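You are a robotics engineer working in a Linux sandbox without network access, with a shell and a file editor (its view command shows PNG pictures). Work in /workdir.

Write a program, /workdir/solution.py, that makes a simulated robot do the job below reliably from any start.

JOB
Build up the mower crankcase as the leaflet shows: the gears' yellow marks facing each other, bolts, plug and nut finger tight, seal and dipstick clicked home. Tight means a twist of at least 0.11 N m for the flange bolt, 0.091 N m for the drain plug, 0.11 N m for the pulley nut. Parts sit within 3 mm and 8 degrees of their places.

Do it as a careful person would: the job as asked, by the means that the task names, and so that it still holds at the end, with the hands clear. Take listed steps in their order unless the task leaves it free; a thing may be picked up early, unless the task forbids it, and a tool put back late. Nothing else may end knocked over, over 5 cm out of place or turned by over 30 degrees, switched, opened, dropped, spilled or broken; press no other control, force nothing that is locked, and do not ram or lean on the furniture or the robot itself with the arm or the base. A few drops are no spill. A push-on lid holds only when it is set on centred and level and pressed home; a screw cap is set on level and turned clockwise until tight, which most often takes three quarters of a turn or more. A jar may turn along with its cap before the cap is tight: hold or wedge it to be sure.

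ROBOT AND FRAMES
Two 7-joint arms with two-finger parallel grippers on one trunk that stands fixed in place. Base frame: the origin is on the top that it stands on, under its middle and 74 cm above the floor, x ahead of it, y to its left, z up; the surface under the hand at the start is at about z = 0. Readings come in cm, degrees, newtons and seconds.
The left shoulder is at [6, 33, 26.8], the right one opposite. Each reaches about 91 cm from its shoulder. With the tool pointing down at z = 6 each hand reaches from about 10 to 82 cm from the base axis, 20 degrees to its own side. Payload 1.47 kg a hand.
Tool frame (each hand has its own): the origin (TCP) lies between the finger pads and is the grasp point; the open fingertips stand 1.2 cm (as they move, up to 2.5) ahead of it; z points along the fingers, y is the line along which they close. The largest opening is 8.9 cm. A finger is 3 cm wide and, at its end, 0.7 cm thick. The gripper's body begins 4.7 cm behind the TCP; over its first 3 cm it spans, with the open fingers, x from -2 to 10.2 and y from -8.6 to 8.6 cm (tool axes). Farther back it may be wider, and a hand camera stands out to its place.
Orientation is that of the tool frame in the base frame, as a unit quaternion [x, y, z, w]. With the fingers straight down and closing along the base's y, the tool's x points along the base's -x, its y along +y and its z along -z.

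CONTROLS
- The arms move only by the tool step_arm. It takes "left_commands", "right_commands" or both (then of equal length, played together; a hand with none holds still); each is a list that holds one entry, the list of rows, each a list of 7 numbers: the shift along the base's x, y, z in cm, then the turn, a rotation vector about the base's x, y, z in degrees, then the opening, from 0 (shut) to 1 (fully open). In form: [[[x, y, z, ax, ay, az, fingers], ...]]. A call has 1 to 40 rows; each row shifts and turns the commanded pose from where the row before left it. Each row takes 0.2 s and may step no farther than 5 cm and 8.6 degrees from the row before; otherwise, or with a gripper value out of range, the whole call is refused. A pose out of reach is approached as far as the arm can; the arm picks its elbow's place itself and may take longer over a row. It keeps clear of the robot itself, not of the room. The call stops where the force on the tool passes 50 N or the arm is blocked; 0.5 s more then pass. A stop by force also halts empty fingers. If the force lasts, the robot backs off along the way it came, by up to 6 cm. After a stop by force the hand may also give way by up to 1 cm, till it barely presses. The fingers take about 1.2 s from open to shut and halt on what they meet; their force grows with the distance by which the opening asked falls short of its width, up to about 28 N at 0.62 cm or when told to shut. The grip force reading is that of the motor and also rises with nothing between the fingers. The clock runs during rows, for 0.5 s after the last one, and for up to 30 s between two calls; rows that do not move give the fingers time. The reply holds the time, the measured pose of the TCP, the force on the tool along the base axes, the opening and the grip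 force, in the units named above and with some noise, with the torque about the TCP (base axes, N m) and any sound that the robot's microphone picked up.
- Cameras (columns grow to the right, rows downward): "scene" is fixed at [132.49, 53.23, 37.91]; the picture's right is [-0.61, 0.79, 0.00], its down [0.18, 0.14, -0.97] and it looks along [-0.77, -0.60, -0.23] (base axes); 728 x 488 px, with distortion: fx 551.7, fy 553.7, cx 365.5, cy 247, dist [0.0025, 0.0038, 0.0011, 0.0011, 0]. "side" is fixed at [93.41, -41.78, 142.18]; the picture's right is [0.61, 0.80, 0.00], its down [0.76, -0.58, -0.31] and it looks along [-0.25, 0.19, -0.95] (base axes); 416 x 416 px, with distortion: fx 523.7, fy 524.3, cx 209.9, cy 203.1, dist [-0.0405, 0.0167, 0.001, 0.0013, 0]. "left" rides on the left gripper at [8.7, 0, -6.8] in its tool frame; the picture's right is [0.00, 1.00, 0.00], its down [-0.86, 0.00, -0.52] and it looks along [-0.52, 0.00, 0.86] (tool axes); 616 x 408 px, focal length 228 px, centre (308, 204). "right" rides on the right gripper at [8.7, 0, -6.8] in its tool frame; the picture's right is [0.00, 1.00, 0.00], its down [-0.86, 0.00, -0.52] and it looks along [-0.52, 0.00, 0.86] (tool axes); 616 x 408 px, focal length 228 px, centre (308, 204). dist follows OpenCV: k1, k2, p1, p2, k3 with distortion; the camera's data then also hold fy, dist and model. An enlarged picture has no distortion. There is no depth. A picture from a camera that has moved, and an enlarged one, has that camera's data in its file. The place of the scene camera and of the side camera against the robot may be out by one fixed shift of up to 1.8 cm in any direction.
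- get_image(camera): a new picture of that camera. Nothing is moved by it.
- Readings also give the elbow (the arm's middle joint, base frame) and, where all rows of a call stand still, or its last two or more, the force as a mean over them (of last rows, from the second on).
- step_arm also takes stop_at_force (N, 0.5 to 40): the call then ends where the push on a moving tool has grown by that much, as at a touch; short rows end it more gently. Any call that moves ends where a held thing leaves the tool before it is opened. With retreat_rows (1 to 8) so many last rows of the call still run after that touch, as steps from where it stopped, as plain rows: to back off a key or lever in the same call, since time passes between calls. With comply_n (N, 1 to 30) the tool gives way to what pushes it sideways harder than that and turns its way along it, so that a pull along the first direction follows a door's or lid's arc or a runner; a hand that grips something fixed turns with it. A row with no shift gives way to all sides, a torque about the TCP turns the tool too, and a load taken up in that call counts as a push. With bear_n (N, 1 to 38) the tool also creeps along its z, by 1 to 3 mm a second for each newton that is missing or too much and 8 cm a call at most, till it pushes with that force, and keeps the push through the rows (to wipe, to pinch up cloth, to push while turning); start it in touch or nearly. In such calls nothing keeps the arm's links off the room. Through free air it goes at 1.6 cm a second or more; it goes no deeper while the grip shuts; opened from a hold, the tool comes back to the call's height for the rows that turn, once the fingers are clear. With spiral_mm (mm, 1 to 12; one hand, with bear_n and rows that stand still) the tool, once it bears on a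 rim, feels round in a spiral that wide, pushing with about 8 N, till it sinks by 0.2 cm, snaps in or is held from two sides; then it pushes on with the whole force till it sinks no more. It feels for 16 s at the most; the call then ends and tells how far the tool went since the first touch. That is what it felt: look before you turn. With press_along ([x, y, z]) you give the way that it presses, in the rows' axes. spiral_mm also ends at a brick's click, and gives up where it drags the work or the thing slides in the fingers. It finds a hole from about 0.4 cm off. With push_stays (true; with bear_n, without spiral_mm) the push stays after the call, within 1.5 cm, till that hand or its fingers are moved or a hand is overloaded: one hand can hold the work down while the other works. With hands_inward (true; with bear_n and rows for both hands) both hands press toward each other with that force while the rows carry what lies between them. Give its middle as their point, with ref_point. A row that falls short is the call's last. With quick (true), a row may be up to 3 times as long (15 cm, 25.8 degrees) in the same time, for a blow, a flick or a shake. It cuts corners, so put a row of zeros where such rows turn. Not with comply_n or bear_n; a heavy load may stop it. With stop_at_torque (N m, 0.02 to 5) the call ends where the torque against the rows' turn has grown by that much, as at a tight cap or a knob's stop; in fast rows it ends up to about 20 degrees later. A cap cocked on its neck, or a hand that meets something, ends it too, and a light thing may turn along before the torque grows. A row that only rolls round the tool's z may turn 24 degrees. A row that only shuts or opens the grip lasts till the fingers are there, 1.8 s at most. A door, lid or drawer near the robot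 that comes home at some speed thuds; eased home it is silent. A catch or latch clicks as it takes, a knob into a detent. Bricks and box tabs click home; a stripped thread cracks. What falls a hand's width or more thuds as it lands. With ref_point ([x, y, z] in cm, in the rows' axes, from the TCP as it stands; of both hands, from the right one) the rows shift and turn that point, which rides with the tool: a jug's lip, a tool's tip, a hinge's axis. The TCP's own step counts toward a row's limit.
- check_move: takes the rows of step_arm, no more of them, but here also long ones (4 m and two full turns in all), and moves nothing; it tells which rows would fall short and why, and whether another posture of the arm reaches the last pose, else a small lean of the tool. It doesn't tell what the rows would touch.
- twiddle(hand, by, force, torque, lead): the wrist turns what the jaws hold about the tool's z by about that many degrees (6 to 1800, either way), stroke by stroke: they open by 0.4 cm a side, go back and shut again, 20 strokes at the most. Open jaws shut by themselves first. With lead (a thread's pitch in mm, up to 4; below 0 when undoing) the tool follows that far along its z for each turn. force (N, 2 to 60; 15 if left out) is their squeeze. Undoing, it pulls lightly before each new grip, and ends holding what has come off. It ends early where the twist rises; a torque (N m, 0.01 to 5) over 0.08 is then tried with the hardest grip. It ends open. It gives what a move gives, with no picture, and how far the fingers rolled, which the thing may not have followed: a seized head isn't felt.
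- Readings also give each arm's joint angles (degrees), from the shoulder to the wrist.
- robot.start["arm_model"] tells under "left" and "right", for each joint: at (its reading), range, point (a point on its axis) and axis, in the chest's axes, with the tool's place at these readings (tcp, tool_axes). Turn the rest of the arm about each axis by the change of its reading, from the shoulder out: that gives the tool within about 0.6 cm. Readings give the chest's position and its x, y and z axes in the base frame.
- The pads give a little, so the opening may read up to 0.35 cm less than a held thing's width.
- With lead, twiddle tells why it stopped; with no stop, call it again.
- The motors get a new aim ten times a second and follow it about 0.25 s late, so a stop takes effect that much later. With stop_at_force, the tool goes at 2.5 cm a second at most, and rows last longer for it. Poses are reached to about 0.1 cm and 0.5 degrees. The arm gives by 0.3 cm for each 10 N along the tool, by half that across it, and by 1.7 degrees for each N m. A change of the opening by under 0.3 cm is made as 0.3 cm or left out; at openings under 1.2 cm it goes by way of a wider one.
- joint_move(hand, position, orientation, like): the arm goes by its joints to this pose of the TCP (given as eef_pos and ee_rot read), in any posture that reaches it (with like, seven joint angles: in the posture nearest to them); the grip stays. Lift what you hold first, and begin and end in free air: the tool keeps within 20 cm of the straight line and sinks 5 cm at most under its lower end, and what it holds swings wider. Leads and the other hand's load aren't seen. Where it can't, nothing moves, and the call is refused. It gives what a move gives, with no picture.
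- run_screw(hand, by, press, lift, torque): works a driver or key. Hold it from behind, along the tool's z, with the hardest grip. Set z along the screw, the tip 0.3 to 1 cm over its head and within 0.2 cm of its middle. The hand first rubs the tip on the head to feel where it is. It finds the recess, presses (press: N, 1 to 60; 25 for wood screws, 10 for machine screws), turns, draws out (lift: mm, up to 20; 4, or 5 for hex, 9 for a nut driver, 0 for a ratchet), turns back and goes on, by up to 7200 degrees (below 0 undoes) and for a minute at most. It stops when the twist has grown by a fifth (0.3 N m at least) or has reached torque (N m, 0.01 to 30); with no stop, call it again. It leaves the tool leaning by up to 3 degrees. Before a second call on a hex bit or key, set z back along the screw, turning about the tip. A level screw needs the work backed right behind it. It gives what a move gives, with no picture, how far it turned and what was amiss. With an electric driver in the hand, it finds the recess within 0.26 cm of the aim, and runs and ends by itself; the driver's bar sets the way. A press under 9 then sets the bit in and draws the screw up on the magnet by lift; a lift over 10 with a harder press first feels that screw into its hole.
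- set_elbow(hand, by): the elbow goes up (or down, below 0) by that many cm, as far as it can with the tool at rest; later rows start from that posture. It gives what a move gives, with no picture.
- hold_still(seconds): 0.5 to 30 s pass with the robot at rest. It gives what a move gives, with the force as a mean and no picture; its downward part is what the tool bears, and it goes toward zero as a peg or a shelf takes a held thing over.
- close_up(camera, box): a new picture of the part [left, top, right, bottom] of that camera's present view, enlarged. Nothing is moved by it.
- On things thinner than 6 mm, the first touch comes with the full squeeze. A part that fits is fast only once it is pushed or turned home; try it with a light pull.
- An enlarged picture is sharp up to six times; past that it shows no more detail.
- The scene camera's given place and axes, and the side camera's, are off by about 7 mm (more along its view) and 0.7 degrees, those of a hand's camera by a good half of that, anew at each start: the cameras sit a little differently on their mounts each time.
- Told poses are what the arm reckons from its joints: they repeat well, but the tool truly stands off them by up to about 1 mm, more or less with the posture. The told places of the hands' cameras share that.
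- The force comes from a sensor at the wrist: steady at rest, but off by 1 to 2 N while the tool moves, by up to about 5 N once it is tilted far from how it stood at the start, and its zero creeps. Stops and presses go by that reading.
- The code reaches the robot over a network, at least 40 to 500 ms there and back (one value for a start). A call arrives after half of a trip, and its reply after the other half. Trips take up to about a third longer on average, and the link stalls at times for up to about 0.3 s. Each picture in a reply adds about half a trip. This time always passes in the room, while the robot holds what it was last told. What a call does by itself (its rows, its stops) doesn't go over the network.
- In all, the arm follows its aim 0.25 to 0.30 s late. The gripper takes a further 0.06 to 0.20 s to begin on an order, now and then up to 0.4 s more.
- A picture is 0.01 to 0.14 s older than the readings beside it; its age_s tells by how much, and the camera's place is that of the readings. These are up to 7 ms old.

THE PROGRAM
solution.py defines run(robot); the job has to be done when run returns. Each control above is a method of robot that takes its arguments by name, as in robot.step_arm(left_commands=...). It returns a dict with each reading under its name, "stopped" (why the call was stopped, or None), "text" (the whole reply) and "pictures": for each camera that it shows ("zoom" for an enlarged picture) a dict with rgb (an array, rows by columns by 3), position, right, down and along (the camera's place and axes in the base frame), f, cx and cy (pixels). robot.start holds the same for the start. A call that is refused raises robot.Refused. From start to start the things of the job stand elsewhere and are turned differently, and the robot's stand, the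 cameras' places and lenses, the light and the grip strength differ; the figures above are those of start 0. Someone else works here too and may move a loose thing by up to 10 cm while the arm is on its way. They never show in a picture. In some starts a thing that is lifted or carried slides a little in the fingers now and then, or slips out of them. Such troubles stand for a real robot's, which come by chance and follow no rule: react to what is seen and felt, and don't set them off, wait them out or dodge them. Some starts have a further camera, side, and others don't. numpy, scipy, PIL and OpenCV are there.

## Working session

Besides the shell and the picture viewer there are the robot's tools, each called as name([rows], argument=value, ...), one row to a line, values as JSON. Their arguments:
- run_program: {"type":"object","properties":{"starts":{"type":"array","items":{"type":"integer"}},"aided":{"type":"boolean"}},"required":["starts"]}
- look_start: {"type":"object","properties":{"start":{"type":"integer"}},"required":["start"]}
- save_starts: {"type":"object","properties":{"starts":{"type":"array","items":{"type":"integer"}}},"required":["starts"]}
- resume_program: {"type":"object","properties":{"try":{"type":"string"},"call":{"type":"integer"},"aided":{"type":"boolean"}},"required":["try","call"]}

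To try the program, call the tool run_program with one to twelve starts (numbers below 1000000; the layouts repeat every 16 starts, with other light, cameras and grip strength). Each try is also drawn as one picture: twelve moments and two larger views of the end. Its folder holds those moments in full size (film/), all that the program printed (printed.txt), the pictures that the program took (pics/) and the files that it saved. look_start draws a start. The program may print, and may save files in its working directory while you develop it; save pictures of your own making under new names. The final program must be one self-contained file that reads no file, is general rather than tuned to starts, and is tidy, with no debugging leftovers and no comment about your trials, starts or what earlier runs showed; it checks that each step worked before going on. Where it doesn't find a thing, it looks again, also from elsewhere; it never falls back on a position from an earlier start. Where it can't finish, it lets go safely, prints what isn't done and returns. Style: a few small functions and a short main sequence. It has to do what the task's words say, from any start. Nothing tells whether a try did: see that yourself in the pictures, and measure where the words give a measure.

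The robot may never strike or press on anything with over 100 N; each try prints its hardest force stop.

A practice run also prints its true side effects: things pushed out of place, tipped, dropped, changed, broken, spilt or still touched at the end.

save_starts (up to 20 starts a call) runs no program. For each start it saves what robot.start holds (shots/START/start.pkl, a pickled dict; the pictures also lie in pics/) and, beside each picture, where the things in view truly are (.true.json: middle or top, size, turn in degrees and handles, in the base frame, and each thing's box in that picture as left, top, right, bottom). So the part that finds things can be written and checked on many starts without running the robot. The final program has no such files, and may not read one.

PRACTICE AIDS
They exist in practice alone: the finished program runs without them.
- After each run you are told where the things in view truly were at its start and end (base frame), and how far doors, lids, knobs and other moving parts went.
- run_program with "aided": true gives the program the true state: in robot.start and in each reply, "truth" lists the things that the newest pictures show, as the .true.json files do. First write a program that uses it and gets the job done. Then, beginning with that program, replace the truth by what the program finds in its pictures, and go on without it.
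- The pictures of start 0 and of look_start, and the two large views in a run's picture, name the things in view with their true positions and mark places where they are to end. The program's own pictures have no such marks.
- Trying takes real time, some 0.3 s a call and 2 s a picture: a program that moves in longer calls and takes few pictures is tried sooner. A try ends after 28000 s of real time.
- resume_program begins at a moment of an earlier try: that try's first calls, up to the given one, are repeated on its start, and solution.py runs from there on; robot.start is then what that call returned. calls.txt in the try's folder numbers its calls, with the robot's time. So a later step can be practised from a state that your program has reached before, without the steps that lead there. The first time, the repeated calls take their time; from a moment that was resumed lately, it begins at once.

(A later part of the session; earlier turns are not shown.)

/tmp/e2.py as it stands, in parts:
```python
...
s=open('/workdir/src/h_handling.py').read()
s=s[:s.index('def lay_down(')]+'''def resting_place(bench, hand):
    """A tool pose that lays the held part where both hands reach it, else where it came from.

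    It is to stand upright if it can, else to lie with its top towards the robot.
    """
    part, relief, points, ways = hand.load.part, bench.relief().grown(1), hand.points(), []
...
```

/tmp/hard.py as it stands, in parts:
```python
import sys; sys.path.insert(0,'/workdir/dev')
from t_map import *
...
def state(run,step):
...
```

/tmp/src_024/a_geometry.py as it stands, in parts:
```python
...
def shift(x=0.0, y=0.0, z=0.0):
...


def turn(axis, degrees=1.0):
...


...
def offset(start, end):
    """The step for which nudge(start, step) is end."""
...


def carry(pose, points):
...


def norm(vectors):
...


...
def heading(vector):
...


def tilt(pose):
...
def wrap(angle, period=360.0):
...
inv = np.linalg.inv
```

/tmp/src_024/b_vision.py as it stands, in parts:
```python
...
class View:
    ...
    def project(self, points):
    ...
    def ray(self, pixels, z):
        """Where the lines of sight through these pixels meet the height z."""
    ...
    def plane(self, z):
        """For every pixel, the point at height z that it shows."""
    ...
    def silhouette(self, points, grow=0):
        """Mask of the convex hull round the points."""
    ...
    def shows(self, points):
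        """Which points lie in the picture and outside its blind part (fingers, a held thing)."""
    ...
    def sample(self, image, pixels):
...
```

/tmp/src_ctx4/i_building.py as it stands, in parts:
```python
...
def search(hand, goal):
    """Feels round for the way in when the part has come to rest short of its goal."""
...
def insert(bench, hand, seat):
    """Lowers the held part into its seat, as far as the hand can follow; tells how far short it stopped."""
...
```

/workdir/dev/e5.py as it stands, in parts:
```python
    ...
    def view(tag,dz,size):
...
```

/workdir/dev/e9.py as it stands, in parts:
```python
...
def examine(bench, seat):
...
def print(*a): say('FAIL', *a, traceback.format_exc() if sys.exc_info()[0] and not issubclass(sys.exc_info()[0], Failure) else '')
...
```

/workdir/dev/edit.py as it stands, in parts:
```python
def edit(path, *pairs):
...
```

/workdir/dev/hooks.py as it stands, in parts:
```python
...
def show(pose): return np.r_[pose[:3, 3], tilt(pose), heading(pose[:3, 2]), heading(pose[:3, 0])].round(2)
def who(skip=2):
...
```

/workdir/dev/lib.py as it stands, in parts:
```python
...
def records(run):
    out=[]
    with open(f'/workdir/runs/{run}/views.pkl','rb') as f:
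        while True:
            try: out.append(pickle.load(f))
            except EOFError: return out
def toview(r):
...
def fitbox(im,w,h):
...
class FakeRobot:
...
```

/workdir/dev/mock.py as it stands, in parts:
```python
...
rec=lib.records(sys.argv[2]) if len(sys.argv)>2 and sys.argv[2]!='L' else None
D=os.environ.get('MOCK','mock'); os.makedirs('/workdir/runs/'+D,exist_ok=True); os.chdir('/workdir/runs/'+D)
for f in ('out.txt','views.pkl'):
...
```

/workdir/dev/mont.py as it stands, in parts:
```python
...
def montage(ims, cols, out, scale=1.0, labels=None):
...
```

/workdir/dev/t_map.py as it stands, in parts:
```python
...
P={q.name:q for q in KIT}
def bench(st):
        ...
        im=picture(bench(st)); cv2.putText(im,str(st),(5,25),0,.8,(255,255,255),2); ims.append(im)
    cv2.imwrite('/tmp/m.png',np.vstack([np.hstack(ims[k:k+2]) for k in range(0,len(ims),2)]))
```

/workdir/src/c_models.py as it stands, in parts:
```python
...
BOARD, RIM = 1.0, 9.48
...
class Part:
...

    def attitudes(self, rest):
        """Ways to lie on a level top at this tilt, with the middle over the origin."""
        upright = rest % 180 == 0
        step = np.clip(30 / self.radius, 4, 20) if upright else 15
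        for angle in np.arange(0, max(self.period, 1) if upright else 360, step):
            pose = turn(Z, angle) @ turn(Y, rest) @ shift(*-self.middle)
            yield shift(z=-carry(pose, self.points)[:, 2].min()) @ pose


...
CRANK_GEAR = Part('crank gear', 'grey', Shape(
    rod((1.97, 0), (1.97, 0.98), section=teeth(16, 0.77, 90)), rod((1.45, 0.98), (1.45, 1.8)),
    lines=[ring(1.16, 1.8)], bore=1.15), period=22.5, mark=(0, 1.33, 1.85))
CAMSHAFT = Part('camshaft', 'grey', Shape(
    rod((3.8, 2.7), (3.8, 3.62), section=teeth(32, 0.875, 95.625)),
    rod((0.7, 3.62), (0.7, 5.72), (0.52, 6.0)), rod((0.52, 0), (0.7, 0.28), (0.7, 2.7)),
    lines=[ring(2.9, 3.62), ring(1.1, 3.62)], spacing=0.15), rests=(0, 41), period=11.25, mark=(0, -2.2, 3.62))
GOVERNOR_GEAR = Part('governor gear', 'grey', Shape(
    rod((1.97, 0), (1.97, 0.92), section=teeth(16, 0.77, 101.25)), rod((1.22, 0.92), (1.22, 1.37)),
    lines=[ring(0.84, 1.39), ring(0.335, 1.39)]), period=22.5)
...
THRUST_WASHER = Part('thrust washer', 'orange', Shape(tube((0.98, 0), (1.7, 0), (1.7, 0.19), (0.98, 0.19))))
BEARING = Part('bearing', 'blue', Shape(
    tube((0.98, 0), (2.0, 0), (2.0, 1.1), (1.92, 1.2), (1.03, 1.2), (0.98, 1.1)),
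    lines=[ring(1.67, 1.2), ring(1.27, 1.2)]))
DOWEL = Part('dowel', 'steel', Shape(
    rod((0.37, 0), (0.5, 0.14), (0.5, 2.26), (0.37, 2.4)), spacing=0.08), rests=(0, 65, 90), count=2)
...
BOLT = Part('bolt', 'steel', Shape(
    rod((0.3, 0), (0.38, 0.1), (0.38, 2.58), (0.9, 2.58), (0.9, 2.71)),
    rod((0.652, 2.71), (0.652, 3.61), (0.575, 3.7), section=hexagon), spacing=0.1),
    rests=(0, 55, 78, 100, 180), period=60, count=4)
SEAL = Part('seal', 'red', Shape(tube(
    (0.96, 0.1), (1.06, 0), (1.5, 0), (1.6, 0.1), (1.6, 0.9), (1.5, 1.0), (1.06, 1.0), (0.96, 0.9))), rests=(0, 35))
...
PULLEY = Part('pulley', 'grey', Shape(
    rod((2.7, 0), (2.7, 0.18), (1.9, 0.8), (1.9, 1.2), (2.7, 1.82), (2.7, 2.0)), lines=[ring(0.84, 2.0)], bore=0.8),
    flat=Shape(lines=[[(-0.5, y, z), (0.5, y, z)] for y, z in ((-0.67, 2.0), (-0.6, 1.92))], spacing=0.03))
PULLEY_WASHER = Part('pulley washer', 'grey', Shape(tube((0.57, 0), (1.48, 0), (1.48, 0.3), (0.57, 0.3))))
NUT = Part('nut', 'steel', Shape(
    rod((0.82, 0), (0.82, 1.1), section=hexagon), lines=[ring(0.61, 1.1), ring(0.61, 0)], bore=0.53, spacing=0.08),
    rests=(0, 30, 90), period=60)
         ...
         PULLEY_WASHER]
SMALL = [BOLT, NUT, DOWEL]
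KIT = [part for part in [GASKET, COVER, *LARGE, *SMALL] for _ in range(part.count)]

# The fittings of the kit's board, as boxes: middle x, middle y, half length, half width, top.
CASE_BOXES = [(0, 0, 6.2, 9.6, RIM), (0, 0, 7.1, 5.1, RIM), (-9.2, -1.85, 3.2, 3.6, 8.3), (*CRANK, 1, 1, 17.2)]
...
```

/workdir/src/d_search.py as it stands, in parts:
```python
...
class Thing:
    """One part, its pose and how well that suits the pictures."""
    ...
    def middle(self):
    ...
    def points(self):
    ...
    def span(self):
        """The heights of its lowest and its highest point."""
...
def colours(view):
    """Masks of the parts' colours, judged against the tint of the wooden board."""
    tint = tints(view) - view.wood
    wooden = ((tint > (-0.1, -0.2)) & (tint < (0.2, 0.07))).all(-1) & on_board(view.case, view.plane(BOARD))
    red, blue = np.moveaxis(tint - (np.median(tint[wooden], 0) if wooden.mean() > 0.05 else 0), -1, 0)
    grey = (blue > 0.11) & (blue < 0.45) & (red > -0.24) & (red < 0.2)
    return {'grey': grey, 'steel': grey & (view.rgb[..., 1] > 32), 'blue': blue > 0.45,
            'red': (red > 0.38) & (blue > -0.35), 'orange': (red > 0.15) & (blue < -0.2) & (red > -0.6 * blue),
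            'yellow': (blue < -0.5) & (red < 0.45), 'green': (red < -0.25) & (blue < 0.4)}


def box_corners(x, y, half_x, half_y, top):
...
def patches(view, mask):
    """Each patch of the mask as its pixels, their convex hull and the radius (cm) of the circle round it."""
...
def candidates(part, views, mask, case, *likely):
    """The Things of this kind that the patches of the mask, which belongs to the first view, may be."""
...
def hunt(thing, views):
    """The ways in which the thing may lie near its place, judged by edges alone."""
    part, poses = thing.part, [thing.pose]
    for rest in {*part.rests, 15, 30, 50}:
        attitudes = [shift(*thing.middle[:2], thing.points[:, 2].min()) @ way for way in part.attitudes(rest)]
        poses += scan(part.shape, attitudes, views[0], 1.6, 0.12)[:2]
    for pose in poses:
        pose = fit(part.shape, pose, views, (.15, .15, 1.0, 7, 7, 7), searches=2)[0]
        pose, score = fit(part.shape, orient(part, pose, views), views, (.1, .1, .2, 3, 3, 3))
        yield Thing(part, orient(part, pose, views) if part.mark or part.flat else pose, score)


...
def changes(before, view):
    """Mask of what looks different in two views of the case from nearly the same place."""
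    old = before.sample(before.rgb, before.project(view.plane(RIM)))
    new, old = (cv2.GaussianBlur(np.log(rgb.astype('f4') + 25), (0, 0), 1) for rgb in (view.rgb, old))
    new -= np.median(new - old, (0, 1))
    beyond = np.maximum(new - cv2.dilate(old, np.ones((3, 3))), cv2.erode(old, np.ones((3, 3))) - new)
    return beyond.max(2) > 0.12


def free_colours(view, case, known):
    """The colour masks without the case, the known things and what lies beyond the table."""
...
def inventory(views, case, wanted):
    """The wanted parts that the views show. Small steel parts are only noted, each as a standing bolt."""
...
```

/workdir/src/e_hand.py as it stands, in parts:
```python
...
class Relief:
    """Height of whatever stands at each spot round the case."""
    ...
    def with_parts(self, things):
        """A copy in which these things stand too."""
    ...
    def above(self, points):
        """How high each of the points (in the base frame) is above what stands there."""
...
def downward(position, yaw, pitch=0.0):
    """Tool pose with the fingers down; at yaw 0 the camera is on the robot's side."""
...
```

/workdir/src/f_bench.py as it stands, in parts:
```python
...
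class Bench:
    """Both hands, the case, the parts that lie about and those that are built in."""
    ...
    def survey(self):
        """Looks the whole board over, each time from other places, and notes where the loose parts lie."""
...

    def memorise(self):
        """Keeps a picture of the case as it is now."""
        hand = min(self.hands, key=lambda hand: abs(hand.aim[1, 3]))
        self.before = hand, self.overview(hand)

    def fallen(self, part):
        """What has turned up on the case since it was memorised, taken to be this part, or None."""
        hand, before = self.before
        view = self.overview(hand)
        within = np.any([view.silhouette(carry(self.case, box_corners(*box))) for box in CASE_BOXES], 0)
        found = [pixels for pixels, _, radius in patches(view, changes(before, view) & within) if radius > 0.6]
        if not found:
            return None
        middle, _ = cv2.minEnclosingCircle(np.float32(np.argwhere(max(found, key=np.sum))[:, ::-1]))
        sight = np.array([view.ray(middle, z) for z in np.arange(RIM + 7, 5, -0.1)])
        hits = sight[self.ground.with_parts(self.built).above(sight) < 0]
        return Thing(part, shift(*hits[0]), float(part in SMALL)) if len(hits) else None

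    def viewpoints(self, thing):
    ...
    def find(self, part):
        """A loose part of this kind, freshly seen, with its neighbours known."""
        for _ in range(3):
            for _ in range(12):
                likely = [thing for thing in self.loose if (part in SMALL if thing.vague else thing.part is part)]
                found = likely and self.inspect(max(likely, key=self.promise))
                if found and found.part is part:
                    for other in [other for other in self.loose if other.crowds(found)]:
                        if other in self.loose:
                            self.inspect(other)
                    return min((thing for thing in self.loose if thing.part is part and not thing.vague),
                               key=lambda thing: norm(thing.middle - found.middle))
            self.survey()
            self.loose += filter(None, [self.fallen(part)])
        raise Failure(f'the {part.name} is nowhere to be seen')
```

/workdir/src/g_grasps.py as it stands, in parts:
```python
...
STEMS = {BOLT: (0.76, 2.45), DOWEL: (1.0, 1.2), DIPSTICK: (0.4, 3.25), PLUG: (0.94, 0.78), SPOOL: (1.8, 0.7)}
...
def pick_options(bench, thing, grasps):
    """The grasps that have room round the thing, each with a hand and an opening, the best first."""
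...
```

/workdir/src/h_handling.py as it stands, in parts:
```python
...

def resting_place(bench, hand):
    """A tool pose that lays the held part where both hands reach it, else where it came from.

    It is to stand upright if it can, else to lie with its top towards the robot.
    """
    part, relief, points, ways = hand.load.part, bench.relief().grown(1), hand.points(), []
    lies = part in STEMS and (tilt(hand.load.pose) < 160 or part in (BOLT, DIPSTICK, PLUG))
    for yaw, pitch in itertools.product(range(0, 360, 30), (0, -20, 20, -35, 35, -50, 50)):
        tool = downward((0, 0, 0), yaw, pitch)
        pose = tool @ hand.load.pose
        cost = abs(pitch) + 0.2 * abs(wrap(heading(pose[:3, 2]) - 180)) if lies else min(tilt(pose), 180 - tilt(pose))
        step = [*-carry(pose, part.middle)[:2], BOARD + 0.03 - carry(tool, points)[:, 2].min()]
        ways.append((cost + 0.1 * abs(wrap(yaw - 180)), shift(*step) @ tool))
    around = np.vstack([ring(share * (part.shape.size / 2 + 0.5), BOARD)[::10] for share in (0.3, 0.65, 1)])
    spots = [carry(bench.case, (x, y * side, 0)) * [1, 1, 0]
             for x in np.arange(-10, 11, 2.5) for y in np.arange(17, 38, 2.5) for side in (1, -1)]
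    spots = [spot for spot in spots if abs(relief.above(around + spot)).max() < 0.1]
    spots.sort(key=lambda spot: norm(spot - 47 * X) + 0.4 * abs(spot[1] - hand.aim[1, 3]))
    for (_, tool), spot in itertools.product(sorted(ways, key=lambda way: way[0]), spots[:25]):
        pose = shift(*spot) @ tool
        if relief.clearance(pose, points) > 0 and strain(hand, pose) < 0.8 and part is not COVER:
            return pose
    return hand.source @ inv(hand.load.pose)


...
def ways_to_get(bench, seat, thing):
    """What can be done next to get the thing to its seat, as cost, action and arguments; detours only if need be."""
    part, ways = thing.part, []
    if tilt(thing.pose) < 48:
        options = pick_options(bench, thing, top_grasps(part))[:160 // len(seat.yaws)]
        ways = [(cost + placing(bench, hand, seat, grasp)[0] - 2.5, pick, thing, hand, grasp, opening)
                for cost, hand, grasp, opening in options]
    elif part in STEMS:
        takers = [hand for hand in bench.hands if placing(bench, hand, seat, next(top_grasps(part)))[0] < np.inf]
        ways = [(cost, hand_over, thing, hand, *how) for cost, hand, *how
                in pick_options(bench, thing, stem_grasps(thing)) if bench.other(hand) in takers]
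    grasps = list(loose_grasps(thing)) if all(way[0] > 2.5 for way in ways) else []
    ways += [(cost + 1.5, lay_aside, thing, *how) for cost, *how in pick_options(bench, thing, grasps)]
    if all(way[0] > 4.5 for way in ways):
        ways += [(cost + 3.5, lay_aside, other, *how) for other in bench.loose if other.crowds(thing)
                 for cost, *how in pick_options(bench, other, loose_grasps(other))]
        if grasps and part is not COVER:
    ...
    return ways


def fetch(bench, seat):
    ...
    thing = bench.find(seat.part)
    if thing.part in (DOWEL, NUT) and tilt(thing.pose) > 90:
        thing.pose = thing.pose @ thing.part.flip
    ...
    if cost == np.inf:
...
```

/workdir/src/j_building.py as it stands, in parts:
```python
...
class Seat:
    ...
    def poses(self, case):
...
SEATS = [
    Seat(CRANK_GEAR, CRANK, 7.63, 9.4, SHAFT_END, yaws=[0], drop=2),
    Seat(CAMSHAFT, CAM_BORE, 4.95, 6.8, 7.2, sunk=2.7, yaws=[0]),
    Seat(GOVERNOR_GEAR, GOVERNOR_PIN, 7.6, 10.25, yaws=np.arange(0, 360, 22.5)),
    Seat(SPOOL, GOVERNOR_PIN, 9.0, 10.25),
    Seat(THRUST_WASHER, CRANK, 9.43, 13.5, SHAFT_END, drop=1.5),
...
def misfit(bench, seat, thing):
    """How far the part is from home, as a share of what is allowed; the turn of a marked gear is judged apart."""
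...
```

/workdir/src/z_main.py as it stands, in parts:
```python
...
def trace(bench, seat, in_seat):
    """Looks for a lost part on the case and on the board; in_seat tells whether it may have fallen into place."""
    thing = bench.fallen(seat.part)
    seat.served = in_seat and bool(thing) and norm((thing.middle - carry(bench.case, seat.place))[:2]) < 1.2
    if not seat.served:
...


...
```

```bash
cd /workdir; rm -rf /tmp/src_024b; cp -r src /tmp/src_024b; cat > /tmp/p2.py <<'EOF'
import sys; sys.path.insert(0,'/workdir/dev')
from edit import edit
edit('src/c_models.py',
("""    def attitudes(self, rest):
""",
"""    def tumble(self):
        \"\"\"Allows for a part that may have fallen: it can lie any way, and a bearing may show only its steel.\"\"\"
        if self.radius < 4:
            self.rests = sorted({*self.rests, 30, 60, 90, *((120, 145, 180) if self in GEARS else ())})
            self.colour = 'blue or grey' if self is BEARING else self.colour

    def attitudes(self, rest):
"""),
("""SMALL = [BOLT, NUT, DOWEL]
""","""SMALL = [BOLT, NUT, DOWEL]
GEARS = [CRANK_GEAR, CAMSHAFT, GOVERNOR_GEAR]
REVERSIBLE = [THRUST_WASHER, BEARING, DOWEL, SEAL, PULLEY, PULLEY_WASHER, NUT]
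"""))
edit('src/d_search.py',
("""'blue': blue > 0.45,
""","""'blue': blue > 0.45,
            'blue or grey': grey | (blue > 0.45),
"""),
("""    part, poses = thing.part, [thing.pose]
    for rest in {*part.rests, 15, 30, 50}:
        attitudes = [shift(*thing.middle[:2], thing.points[:, 2].min()) @ way for way in part.attitudes(rest)]
""","""    part, poses = thing.part, [thing.pose]
    for rest in {*part.rests, 15, 45, 75}:
        attitudes = [shift(*thing.middle[:2], thing.span[0] + lift) @ way
                     for way in part.attitudes(rest) for lift in (0, 1.5, 3)]
"""))
edit('src/f_bench.py',
("""            self.survey()
            self.loose += filter(None, [self.fallen(part)])
""","""            part.tumble()
            self.survey()
            self.loose += filter(None, [self.fallen(part)])
"""))
edit('src/z_main.py',
("""    thing = bench.fallen(seat.part)
""","""    seat.part.tumble()
    thing = bench.fallen(seat.part)
"""))
edit('src/h_handling.py',
("""def resting_place(bench, hand):
""",
"""LEANS = [downward((0, 0, 0), 0, pitch) @ turn(X, roll) for pitch, roll in
         [(0, 0), (20, 0), (-20, 0), (35, 0), (-35, 0), (50, 0), (-50, 0), (66, 0), (0, 40), (0, -40)]]


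def slant(part, pose):
    \"\"\"How far a part is from lying flat, and the right way up if it is a gear.\"\"\"
    return tilt(pose) if part in GEARS else min(tilt(pose), 180 - tilt(pose))


def resting_place(bench, hand):
"""),
("""    for yaw, pitch in itertools.product(range(0, 360, 30), (0, -20, 20, -35, 35, -50, 50)):
        tool = downward((0, 0, 0), yaw, pitch)
        pose = tool @ hand.load.pose
        cost = abs(pitch) + 0.2 * abs(wrap(heading(pose[:3, 2]) - 180)) if lies else min(tilt(pose), 180 - tilt(pose))
        step = [*-carry(pose, part.middle)[:2], BOARD + 0.03 - carry(tool, points)[:, 2].min()]
        ways.append((cost + 0.1 * abs(wrap(yaw - 180)), shift(*step) @ tool))
""",
"""    for yaw, lean in itertools.product(range(0, 360, 30), LEANS):
        tool = turn(Z, yaw) @ lean
        pose = tool @ hand.load.pose
        cost = 180 - tilt(tool) + 0.2 * abs(wrap(heading(pose[:3, 2]) - 180)) if lies else slant(part, pose)
        step = [*-carry(pose, part.middle)[:2], BOARD + 0.03 - carry(tool, points)[:, 2].min()]
        fall = step[2] + carry(pose, part.points)[:, 2].min() - BOARD
        ways.append((cost + 10 * fall + 0.1 * abs(wrap(yaw - 180)), shift(*step) @ tool))
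"""),
("""    ways += [(cost + 1.5, lay_aside, thing, *how) for cost, *how in pick_options(bench, thing, grasps)]
""",
"""    for grasp in grasps if part not in STEMS else ():
        grasp.cost += 0.03 * min(slant(part, lean @ inv(grasp.tool)) for lean in LEANS)
    ways += [(cost + 1.5, lay_aside, thing, *how) for cost, *how in pick_options(bench, thing, grasps)]
"""),
("if thing.part in (DOWEL, NUT) and tilt(thing.pose) > 90:","if thing.part in REVERSIBLE and tilt(thing.pose) > 90:"))
EOF
python3 /tmp/p2.py; cat > /tmp/t41.py <<'EOF'
import sys; sys.path.insert(0,'/tmp')
from hard import *
b,R=state('024_start41',5)
V={r['number']:r for r in R if r['kind']=='view'}
BEARING.tumble()
for ns,p in (((110,111),(52.67,-10.28,5.98)),((121,122),(51.6,-14.27,6.98)),((132,133),(51.61,-14.67,5.98)),((152,153),(51.62,-14.62,5.98)),((279,280),(49.7,-16.51,8.98))):
    views=[toview(V[n]) for n in ns]; t0=time.process_time()
    S=sorted(hunt(Thing(BEARING,shift(*p)),views),key=lambda t:-t.score)
    print(ns,[(show(t.pose).round(1).tolist(),round(t.score,2)) for t in S[:3]],round(time.process_time()-t0,1))
views=[toview(V[n]) for n in (268,269)]
m=free_colours(views[0],b.case,[])
S=sorted(candidates(BEARING,views,m[BEARING.colour],views[0].case),key=lambda t:-t.score); print([(show(t.pose).round(1).tolist(),round(t.score,2)) for t in S[:3]])
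for first in (270,281):
    views=[toview(V[n]) for n in range(first,first+8)]; print([v.who[:6] for v in views]); t0=time.process_time()
    for v in views:
        if v.wood is None: print('nowood')
    I=inventory(views,b.case,[p for p in KIT if p not in [s.part for s in SEATS[:5]]])
    print([(t.part.name,t.middle.round(1).tolist(),round(tilt(t.pose)),round(t.score,2)) for t in I if not t.vague],round(time.process_time()-t0,1))
EOF
python3 /tmp/t41.py
```

```text
(110, 111) [([52.1, -11.1, 8.1, 87.0, -167.4, -162.2], 0.44), ([52.0, -11.1, 7.6, 88.0, -175.3, -178.9], 0.38), ([51.5, -11.1, 7.4, 71.7, -176.3, -178.4], 0.35)] 4.6
(121, 122) [([52.1, -14.7, 9.5, 66.3, 82.4, 87.7], 0.7), ([52.1, -14.7, 9.5, 66.2, 82.4, 85.5], 0.7), ([52.1, -14.7, 9.5, 66.3, 82.4, 71.9], 0.69)] 5.2
(132, 133) [([52.1, -14.7, 9.3, 66.1, 82.3, 74.1], 0.73), ([52.1, -14.7, 9.3, 66.1, 82.3, 89.2], 0.73), ([52.1, -14.7, 9.3, 66.1, 82.3, 87.1], 0.72)] 5.1
(152, 153) [([52.1, -14.7, 9.4, 66.1, 82.3, 72.9], 0.7), ([52.1, -14.7, 9.4, 66.1, 82.4, 73.0], 0.7), ([52.1, -14.7, 9.4, 66.1, 82.4, 87.4], 0.7)] 5.1
(279, 280) [([50.5, -16.6, 10.1, 89.8, -91.1, -73.4], 0.44), ([49.0, -15.7, 10.3, 84.9, -0.9, 1.5], 0.39), ([50.3, -15.8, 11.1, 60.9, -176.2, -166.3], 0.39)] 4.9
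[([52.2, 13.2, 3.0, 89.5, 90.0, 88.3], np.float64(0.59)), ([52.2, 14.4, 3.0, 90.8, -90.1, 85.1], np.float64(0.58)), ([52.1, 14.6, 2.6, 61.8, -82.7, -90.2], np.float64(0.22))]
['survey', 'survey', 'survey', 'survey', 'survey', 'survey', 'survey', 'survey']
[('cover', [41.4, 17.1, 2.6], 0, np.float64(0.8)), ('gasket', [41.5, -37.4, 2.1], 0, np.float64(0.71)), ('pulley washer', [54.4, 23.0, 1.5], 2, np.float64(0.75)), ('seal', [53.0, 31.9, 1.1], 27, np.float64(0.75)), ('drain plug', [61.6, 17.9, 1.9], 4, np.float64(0.69)), ('pulley', [44.6, 32.2, 2.4], 5, np.float64(0.65)), ('bearing', [52.2, 13.7, 2.8], 91, np.float64(0.59)), ('dipstick', [61.7, -5.6, 1.6], 90, np.float64(0.58))] 27.2
['survey', 'survey', 'survey', 'survey', 'survey', 'survey', 'survey', 'survey']
[('cover', [41.3, 17.2, 2.5], 0, np.float64(0.81)), ('gasket', [41.5, -37.5, 2.1], 0, np.float64(0.71)), ('pulley', [44.7, 32.5, 1.3], 13, np.float64(0.78)), ('seal', [52.9, 31.8, 1.2], 28, np.float64(0.75)), ('pulley washer', [54.4, 23.0, 1.7], 1, np.float64(0.72)), ('drain plug', [61.7, 17.7, 1.8], 3, np.float64(0.67)), ('dipstick', [61.7, -5.5, 1.7], 91, np.float64(0.58)), ('bearing', [52.1, 14.0, 2.7], 92, np.float64(0.57))] 29.2
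```

```bash
cd /workdir; cat > /tmp/t41b.py <<'EOF'
import sys; sys.path.insert(0,'/tmp')
from hard import *
b,R=state('024_start41',5)
V={r['number']:r for r in R if r['kind']=='view'}
mem=[n for n,r in V.items() if 'memorise' in r['who'] and n<101][-1]; print(mem)
before=toview(V[mem]); ims=[before.rgb[...,::-1]]
for n in (101,120,208,278,289):
    v=toview(V[n]); print(v.who, offset(before.tool,v.tool).round(2))
    within = np.any([v.silhouette(carry(b.case, box_corners(*box))) for box in CASE_BOXES], 0)
    c=changes(before,v)&within; im=v.rgb[...,::-1].copy(); im[c]=im[c]*.4+np.array([0,255,0])*.6
    for px,hull,rad in patches(v,c):
        if rad>.6:
            (x,y),r=cv2.minEnclosingCircle(np.float32(np.argwhere(px)[:,::-1])); cv2.circle(im,(int(x),int(y)),int(r),(0,0,255),1); print('  ',n,round(rad,2),px.sum())
    ims.append(im)
montage([fitbox(i,620,620) for i in ims],3,'/tmp/m.png')
EOF
python3 /tmp/t41b.py
```

```text
87
overview<fallen<fallen<trace<install [ 0.   -0.04 -0.04 -0.07 -0.11 -0.36]
   101 0.74 60
   101 0.79 121
   101 0.95 77
   101 0.82 77
   101 0.95 74
   101 1.07 90
   101 2.26 168
   101 2.31 260
   101 1.19 115
   101 0.67 48
   101 1.97 147
   101 1.4 105
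   101 11.95 10884
   101 7.68 1664
   101 1.84 430
overview<fallen<fallen<find<fetch [-0.04 -0.02  0.01 -0.41 -0.11 -0.4 ]
   120 1.13 160
   120 0.72 65
   120 6.71 9880
   120 1.32 117
overview<fallen<fallen<find<fetch [ 0.06 -0.09 -0.02 -0.33  0.01 -0.16]
   208 1.26 173
   208 0.62 127
   208 6.49 9595
   208 7.88 1188
   208 1.81 220
overview<fallen<fallen<find<fetch [-0.03  0.01 -0.04  0.06 -0.11 -0.45]
   278 0.87 79
   278 1.2 105
   278 0.75 107
   278 2.58 483
   278 0.9 94
   278 0.78 69
overview<fallen<fallen<find<fetch [ 0.04 -0.02  0.01 -0.21  0.01 -0.14]
   289 1.09 99
   289 1.12 84
   289 1.01 96
   289 1.71 273
   289 1.77 175
   289 1.13 184
   289 0.97 124
   289 0.91 69
```

View /tmp/m.png

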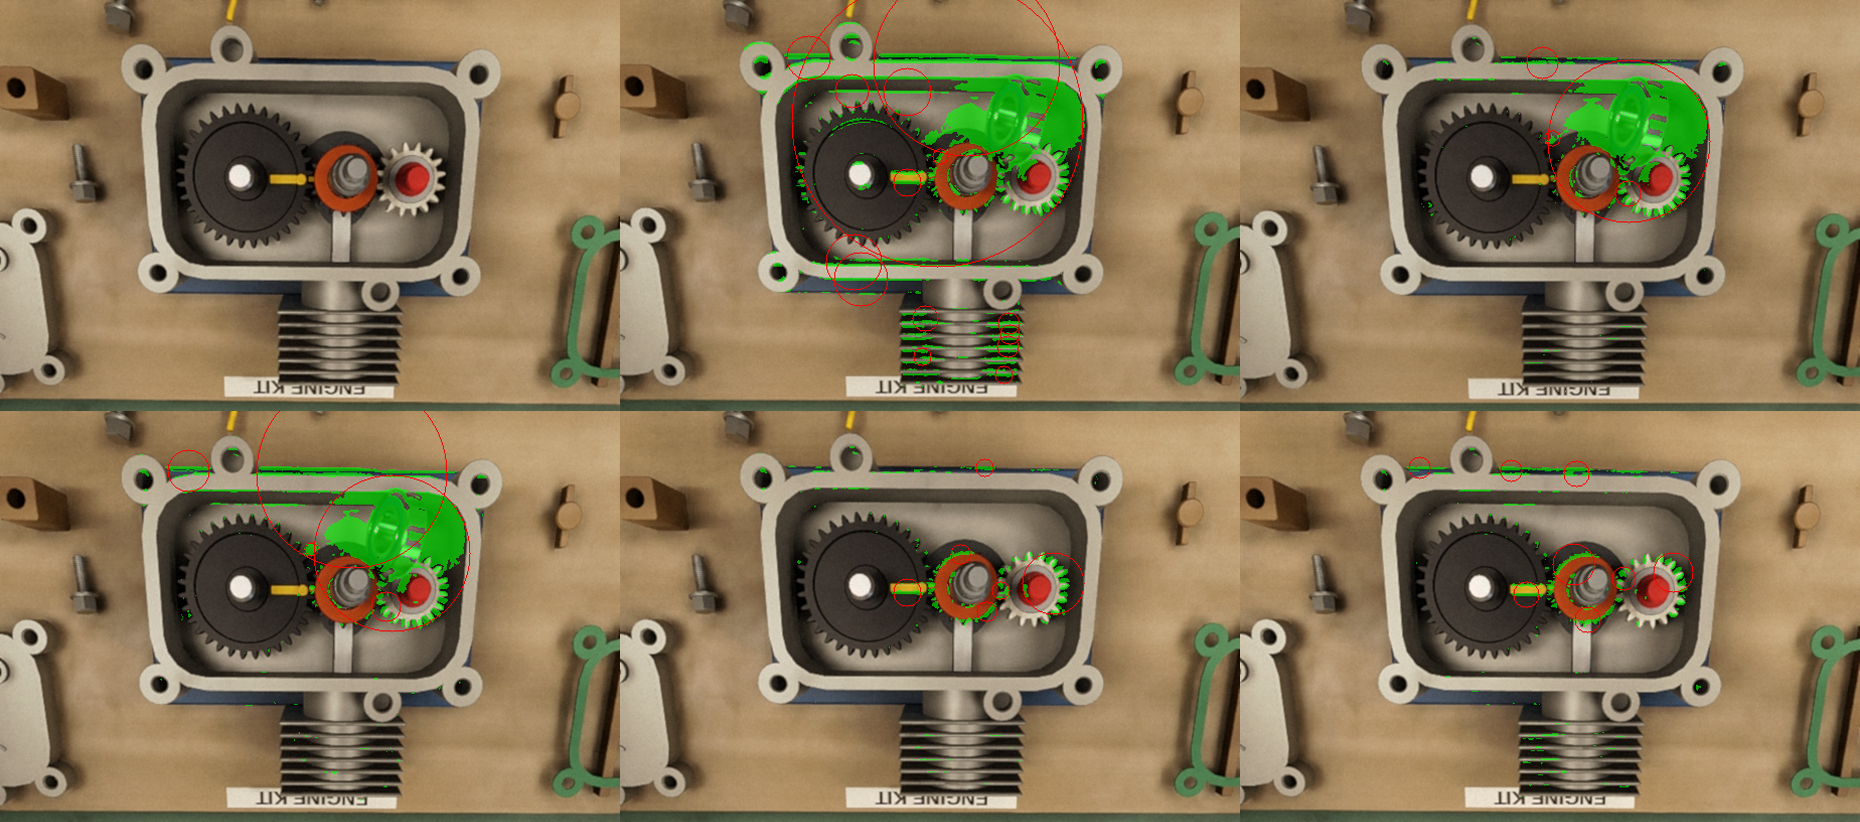

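```bash
cd /workdir; python3 - <<'EOF'
import sys; sys.path.insert(0,'dev')
from edit import edit
edit('src/d_search.py',
("""    old = before.sample(before.rgb, before.project(view.plane(RIM)))
    new, old = (cv2.GaussianBlur(np.log(rgb.astype('f4') + 25), (0, 0), 1) for rgb in (view.rgb, old))
    new -= np.median(new - old, (0, 1))
""",
"""    new, whole = (cv2.GaussianBlur(np.log(seen.rgb.astype('f4') + 25), (0, 0), 1) for seen in (view, before))
    pixels = before.project(view.plane(RIM))
    olds = (before.sample(whole, pixels + slide) for slide in itertools.product(range(-3, 4), repeat=2))
    old = min(olds, key=lambda old: (new - old)[20:-20, 20:-20, 1].std())
    new -= np.median(new - old, (0, 1))
"""))
edit('src/f_bench.py',
("""        found = [pixels for pixels, _, radius in patches(view, changes(before, view) & within) if radius > 0.6]
        if not found:
            return None
        middle, _ = cv2.minEnclosingCircle(np.float32(np.argwhere(max(found, key=np.sum))[:, ::-1]))
        sight = np.array([view.ray(middle, z) for z in np.arange(RIM + 7, 5, -0.1)])
        hits = sight[self.ground.with_parts(self.built).above(sight) < 0]
        return Thing(part, shift(*hits[0]), float(part in SMALL)) if len(hits) else None
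""",
"""        changed, scale = np.float32(changes(before, view) & within), view.f / (view.pose[2, 3] - RIM)
        dense = changed * (cv2.GaussianBlur(changed, (0, 0), 0.2 * scale) > 0.6)
        middle = cv2.minMaxLoc(cv2.GaussianBlur(dense, (0, 0), 0.2 * part.shape.size * scale))[3]
        sight = np.array([view.ray(middle, z) for z in np.arange(RIM + 7, 5, -0.1)])
        hits = sight[self.ground.with_parts(self.built).above(sight) < 0]
        if len(hits) and dense.sum() > 0.15 * part.radius * scale ** 2:
            return Thing(part, shift(*hits[0]), float(part in SMALL))
        return None
"""))
EOF
cat > /tmp/tf.py <<'EOF'
import sys; sys.path.insert(0,'/tmp')
from hard import *
ims=[];labels=[]
for run in sorted(os.listdir('/workdir/runs')):
    if not run[:3].isdigit() or int(run[:3])<21 or not os.path.exists(f'/workdir/runs/{run}/views.pkl'): continue
    R=records(run); st=int(run.split('start')[1]); S=None; n=0
    for r in R:
        if r['kind']=='state': S=r; n=0
        if r['kind']!='view' or S is None: continue
        if 'memorise' in r['who']: mem=r
        if 'fallen' in r['who']:
            n+=1
            if n>1 and r['number'] not in (278,289,208) : continue
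            b=Bench(FakeRobot(st)); b.case=S['case']; b.ground=Relief(b.case); b.built=[Thing(P[q],p,s) for q,p,s,v in S['things'][1]]
            v=toview(r); b.before=None,toview(mem); b.overview=lambda h:v; part=SEATS[S['step']].part
            t=b.fallen(part)
            within = np.any([v.silhouette(carry(b.case, box_corners(*box))) for box in CASE_BOXES], 0)
            c=np.float32(changes(b.before[1],v)&within); sc=v.f/(v.pose[2,3]-RIM); d=c*(cv2.GaussianBlur(c,(0,0),.2*sc)>.6)
            im=v.rgb[...,::-1].copy(); im[c>0]=im[c>0]*.5+np.array([255,0,0])*.5; im[d>0]=v.rgb[...,::-1][d>0]*.7+np.array([0,255,0])*.3
            if t: cv2.circle(im,tuple(np.int32(v.project(t.pose[:3,3]))),12,(0,0,255),2)
            ims.append(fitbox(im[:,90:-90],310,310)); labels.append(f'{run[1:3]}_{st} {part.name[:8]} {d.sum()/sc**2:.2f}')
print(len(ims)); montage(ims,6,'/tmp/m.png',labels=labels)
EOF
python3 /tmp/tf.py
```

```text
15
```

View /tmp/m.png

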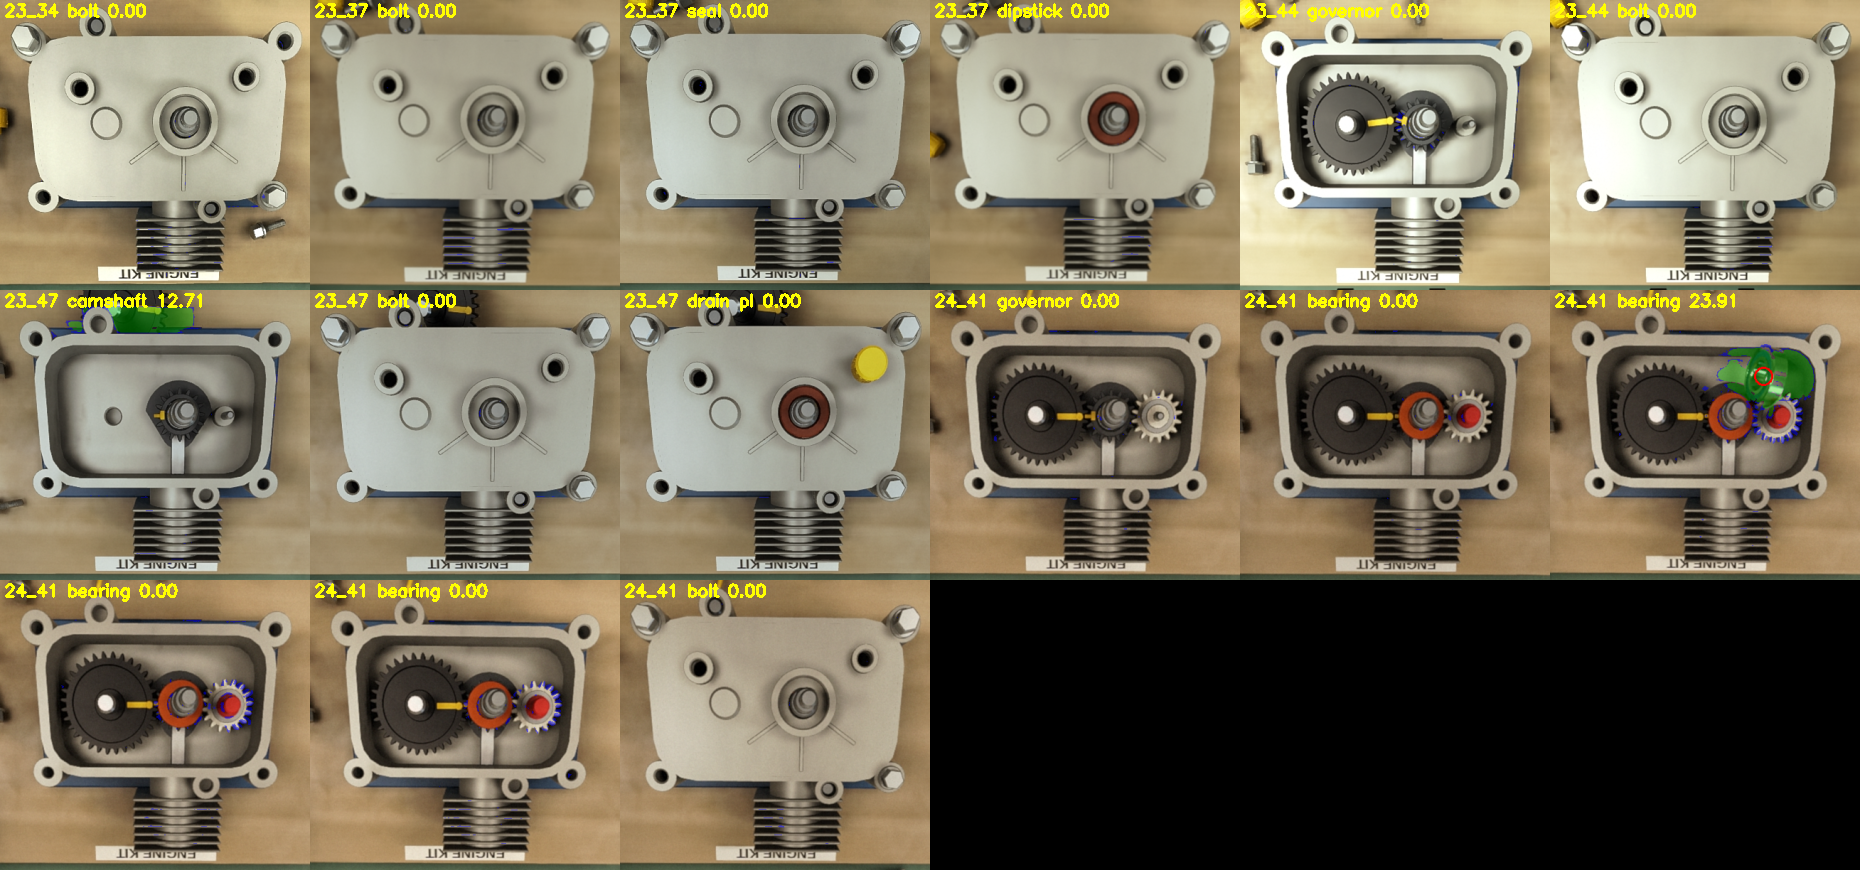

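```bash
cd /workdir; cat > /tmp/tf2.py <<'EOF'
import sys; sys.path.insert(0,'/tmp')
from hard import *
for run in ('024_start38','024_start39','024_start43','023_start34','023_start44'):
    R=records(run); st=int(run.split('start')[1]); S=None; mem=None; out=[]
    for r in R:
        if r['kind']=='state': prev,S=S,r
        if r['kind']=='view' and 'memorise' in r['who']:
            if mem and mem[0]['hand']==r['hand'] and mem[1]['step']!=S['step']:
                seat=SEATS[mem[1]['step']]
                b=Bench(FakeRobot(st)); b.case=S['case']; b.ground=Relief(b.case); b.built=[Thing(P[q],p,s) for q,p,s,v in mem[1]['things'][1]]
                v=toview(r); b.before=None,toview(mem[0]); b.overview=lambda h:v
                t=b.fallen(seat.part)
                within = np.any([v.silhouette(carry(b.case, box_corners(*box))) for box in CASE_BOXES], 0)
                c=np.float32(changes(b.before[1],v)&within); sc=v.f/(v.pose[2,3]-RIM); d=c*(cv2.GaussianBlur(c,(0,0),.2*sc)>.6)
                out.append(f"{seat.part.name[:9]} {d.sum()/sc**2:.2f}/{c.sum()/sc**2:.1f} {t and round(float(norm((t.middle-carry(b.case,seat.place))[:2])),1)}")
            mem=r,S
    print(run,' | '.join(out))
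EOF
python3 /tmp/tf2.py
```

```text
024_start38 crank gea 5.01/7.9 1.2 | camshaft 65.70/71.0 0.8 | thrust wa 6.37/8.9 1.1 | bearing 10.91/14.2 0.9 | dowel 0.80/3.4 0.2 | dowel 1.87/3.2 0.3 | gasket 53.72/62.0 None | cover 239.54/248.1 2.3 | bolt 2.55/3.8 0.2 | bolt 1.86/2.9 0.2 | bolt 3.17/4.3 0.3 | bolt 1.75/2.5 0.2 | seal 8.77/11.1 0.7 | dipstick 12.27/14.3 0.3 | drain plu 6.56/8.4 0.1 | pulley 48.55/51.6 1.8 | pulley wa 10.62/12.8 0.8
024_start39 crank gea 5.33/8.0 1.1 | camshaft 68.25/72.3 1.0 | governor  0.00/0.6 None | governor  3.46/4.2 0.4 | thrust wa 6.37/8.9 1.1 | bearing 10.57/13.9 0.9 | dowel 0.92/2.7 0.2 | dowel 1.86/3.4 0.4 | gasket 56.99/65.8 None | cover 247.34/254.3 2.0 | bolt 2.35/3.8 0.3 | bolt 2.11/3.7 0.3 | bolt 2.81/3.8 0.3 | bolt 1.47/2.7 0.2 | seal 8.61/9.9 0.8 | dipstick 12.35/14.0 0.3 | drain plu 6.34/7.4 0.1 | pulley 50.55/53.6 1.5 | pulley wa 11.45/13.0 0.7
024_start43 camshaft 65.23/70.8 0.7 | governor  0.00/0.9 None | governor  3.25/5.0 0.2 | thrust wa 6.12/8.3 1.0 | bearing 11.33/14.1 0.9 | dowel 0.67/2.7 0.3 | gasket 56.98/65.4 None | cover 230.20/238.8 2.4 | bolt 2.04/3.2 0.4 | bolt 2.49/3.9 0.4 | dipstick 10.73/12.3 0.2 | pulley wa 10.51/12.3 0.7
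023_start34 crank gea 4.13/7.2 1.0 | camshaft 69.76/73.8 1.2 | governor  3.41/5.5 0.3 | bearing 10.61/13.1 0.9 | dowel 0.91/2.9 0.2 | dowel 1.92/3.6 0.5 | gasket 52.46/61.1 None | cover 241.53/249.2 2.0 | bolt 2.13/3.1 0.2 | bolt 2.60/3.5 0.2 | seal 8.64/9.9 0.8 | pulley 54.91/58.1 1.8 | pulley wa 11.20/12.9 0.6
023_start44 governor  12.45/22.8 1.4 | governor  3.51/4.3 0.3 | thrust wa 5.97/7.7 1.0 | bearing 11.60/14.3 0.8 | dowel 0.71/2.0 0.2 | dowel 1.45/2.7 0.3 | gasket 53.69/62.3 None | cover 231.87/242.1 2.5 | bolt 3.23/4.4 0.3 | bolt 2.00/2.9 0.2 | bolt 2.44/3.4 0.2 | bolt 1.44/2.5 0.3 | seal 8.36/9.7 0.5 | dipstick 10.06/11.4 0.3 | drain plu 6.72/7.6 0.2 | pulley 48.02/50.5 2.2 | pulley wa 10.89/12.2 0.7
```

```bash
cd /workdir; cat > /tmp/te.py <<'EOF'
import sys; sys.path.insert(0,'/tmp')
from hard import *
for run in ('024_start38','024_start39','024_start43','023_start34'):
    R=records(run); st=int(run.split('start')[1]); S=None; E={}; ST={}
    for r in R:
        if r['kind']=='state': S=r; ST[r['step']]=r
        if r['kind']=='view' and r['who'].startswith('regard<examine'): E.setdefault(S['step'],[]).append(r)
    out=[]
    for k,src,idx in ((2,0,-2),(3,2,0),(4,2,-2),(5,4,-2),(6,5,-2),(7,5,-2),(10,9,-2),(11,9,-2),(14,9,-2),(15,14,-2),(16,14,-2),(17,14,-2),(18,17,-2),(19,18,-2),(9,8,-2)):
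        if src not in E: continue
        rs=E[src][idx:][:2]; views=[toview(r) for r in rs]
        b=Bench(FakeRobot(st)); b.case=ST[src]['case']; h=b.hands[0]; h.case=views[0].case; b.regard=lambda t,m:(h,views)
        seat=SEATS[k]; vis=np.mean([v.shows(carry(seat.poses(b.case)[0],seat.shape.marks[:,:3])).mean() for v in views])
        if vis<.5: continue
        t=examine(b,seat)
        out.append(f"{k}{seat.part.name[:8]} {t and (round(float(t.score),2),round(float(misfit(b,seat,t)),1))}")
    print(run,' | '.join(out))
EOF
python3 /tmp/te.py; grep -h EXAMINE runs/02[34]_*/out.txt | sed 's/array//g; s/np.float64//g' | python3 -c "
import sys,re,collections
D=collections.defaultdict(list)
for l in sys.stdin:
    m=re.search(r'EXAMINE (.*?) \(.*\]\), ([0-9.]+), .misfit., ([0-9.]+)',l)
    if m: D[m[1]].append(float(m[2]))
for k,v in D.items(): print(k,min(v),sorted(v)[len(v)//2],len(v))"
```

```text
024_start38 2governor None | 3governor (0.42, 0.7) | 4thrust w None | 5bearing None | 6dowel (0.45, 1.0) | 10bolt (0.44, 0.9) | 11bolt (0.46, 1.4) | 14seal (0.67, 1.6) | 17pulley None | 18pulley w None | 19nut None | 9cover (0.36, 2.0)
024_start39 2governor None | 3governor (0.37, 0.9) | 4thrust w (0.35, 5.4) | 5bearing (0.35, 0.8) | 6dowel (0.51, 3.5) | 10bolt (0.38, 0.3) | 11bolt None | 14seal (0.64, 1.6) | 17pulley None | 18pulley w None | 19nut None | 9cover None
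024_start43 2governor None | 3governor (0.45, 1.1) | 4thrust w (0.38, 6.3) | 5bearing None | 10bolt (0.46, 1.1) | 11bolt None | 14seal (0.67, 0.9) | 15dipstick None | 17pulley None | 18pulley w None | 19nut None | 9cover None
023_start34 2governor None | 3governor (0.44, 0.9) | 4thrust w (0.46, 0.4) | 5bearing (0.35, 1.3) | 6dowel (0.47, 3.5) | 10bolt (0.45, 0.6) | 11bolt (0.44, 0.5) | 14seal (0.68, 1.3) | 17pulley None | 18pulley w None | 19nut None | 9cover None
crank gear 0.58 0.65 16
camshaft 0.73 0.78 13
governor gear 0.74 0.78 8
governor spool 0.71 0.78 8
thrust washer 0.58 0.61 8
bearing 0.62 0.66 20
dowel 0.67 0.76 23
gasket 0.73 0.78 9
cover 0.78 0.8 9
bolt 0.65 0.73 31
seal 0.66 0.69 17
dipstick 0.62 0.68 20
drain plug 0.75 0.79 9
pulley 0.79 0.81 8
pulley washer 0.79 0.8 8
nut 0.69 0.71 8
```

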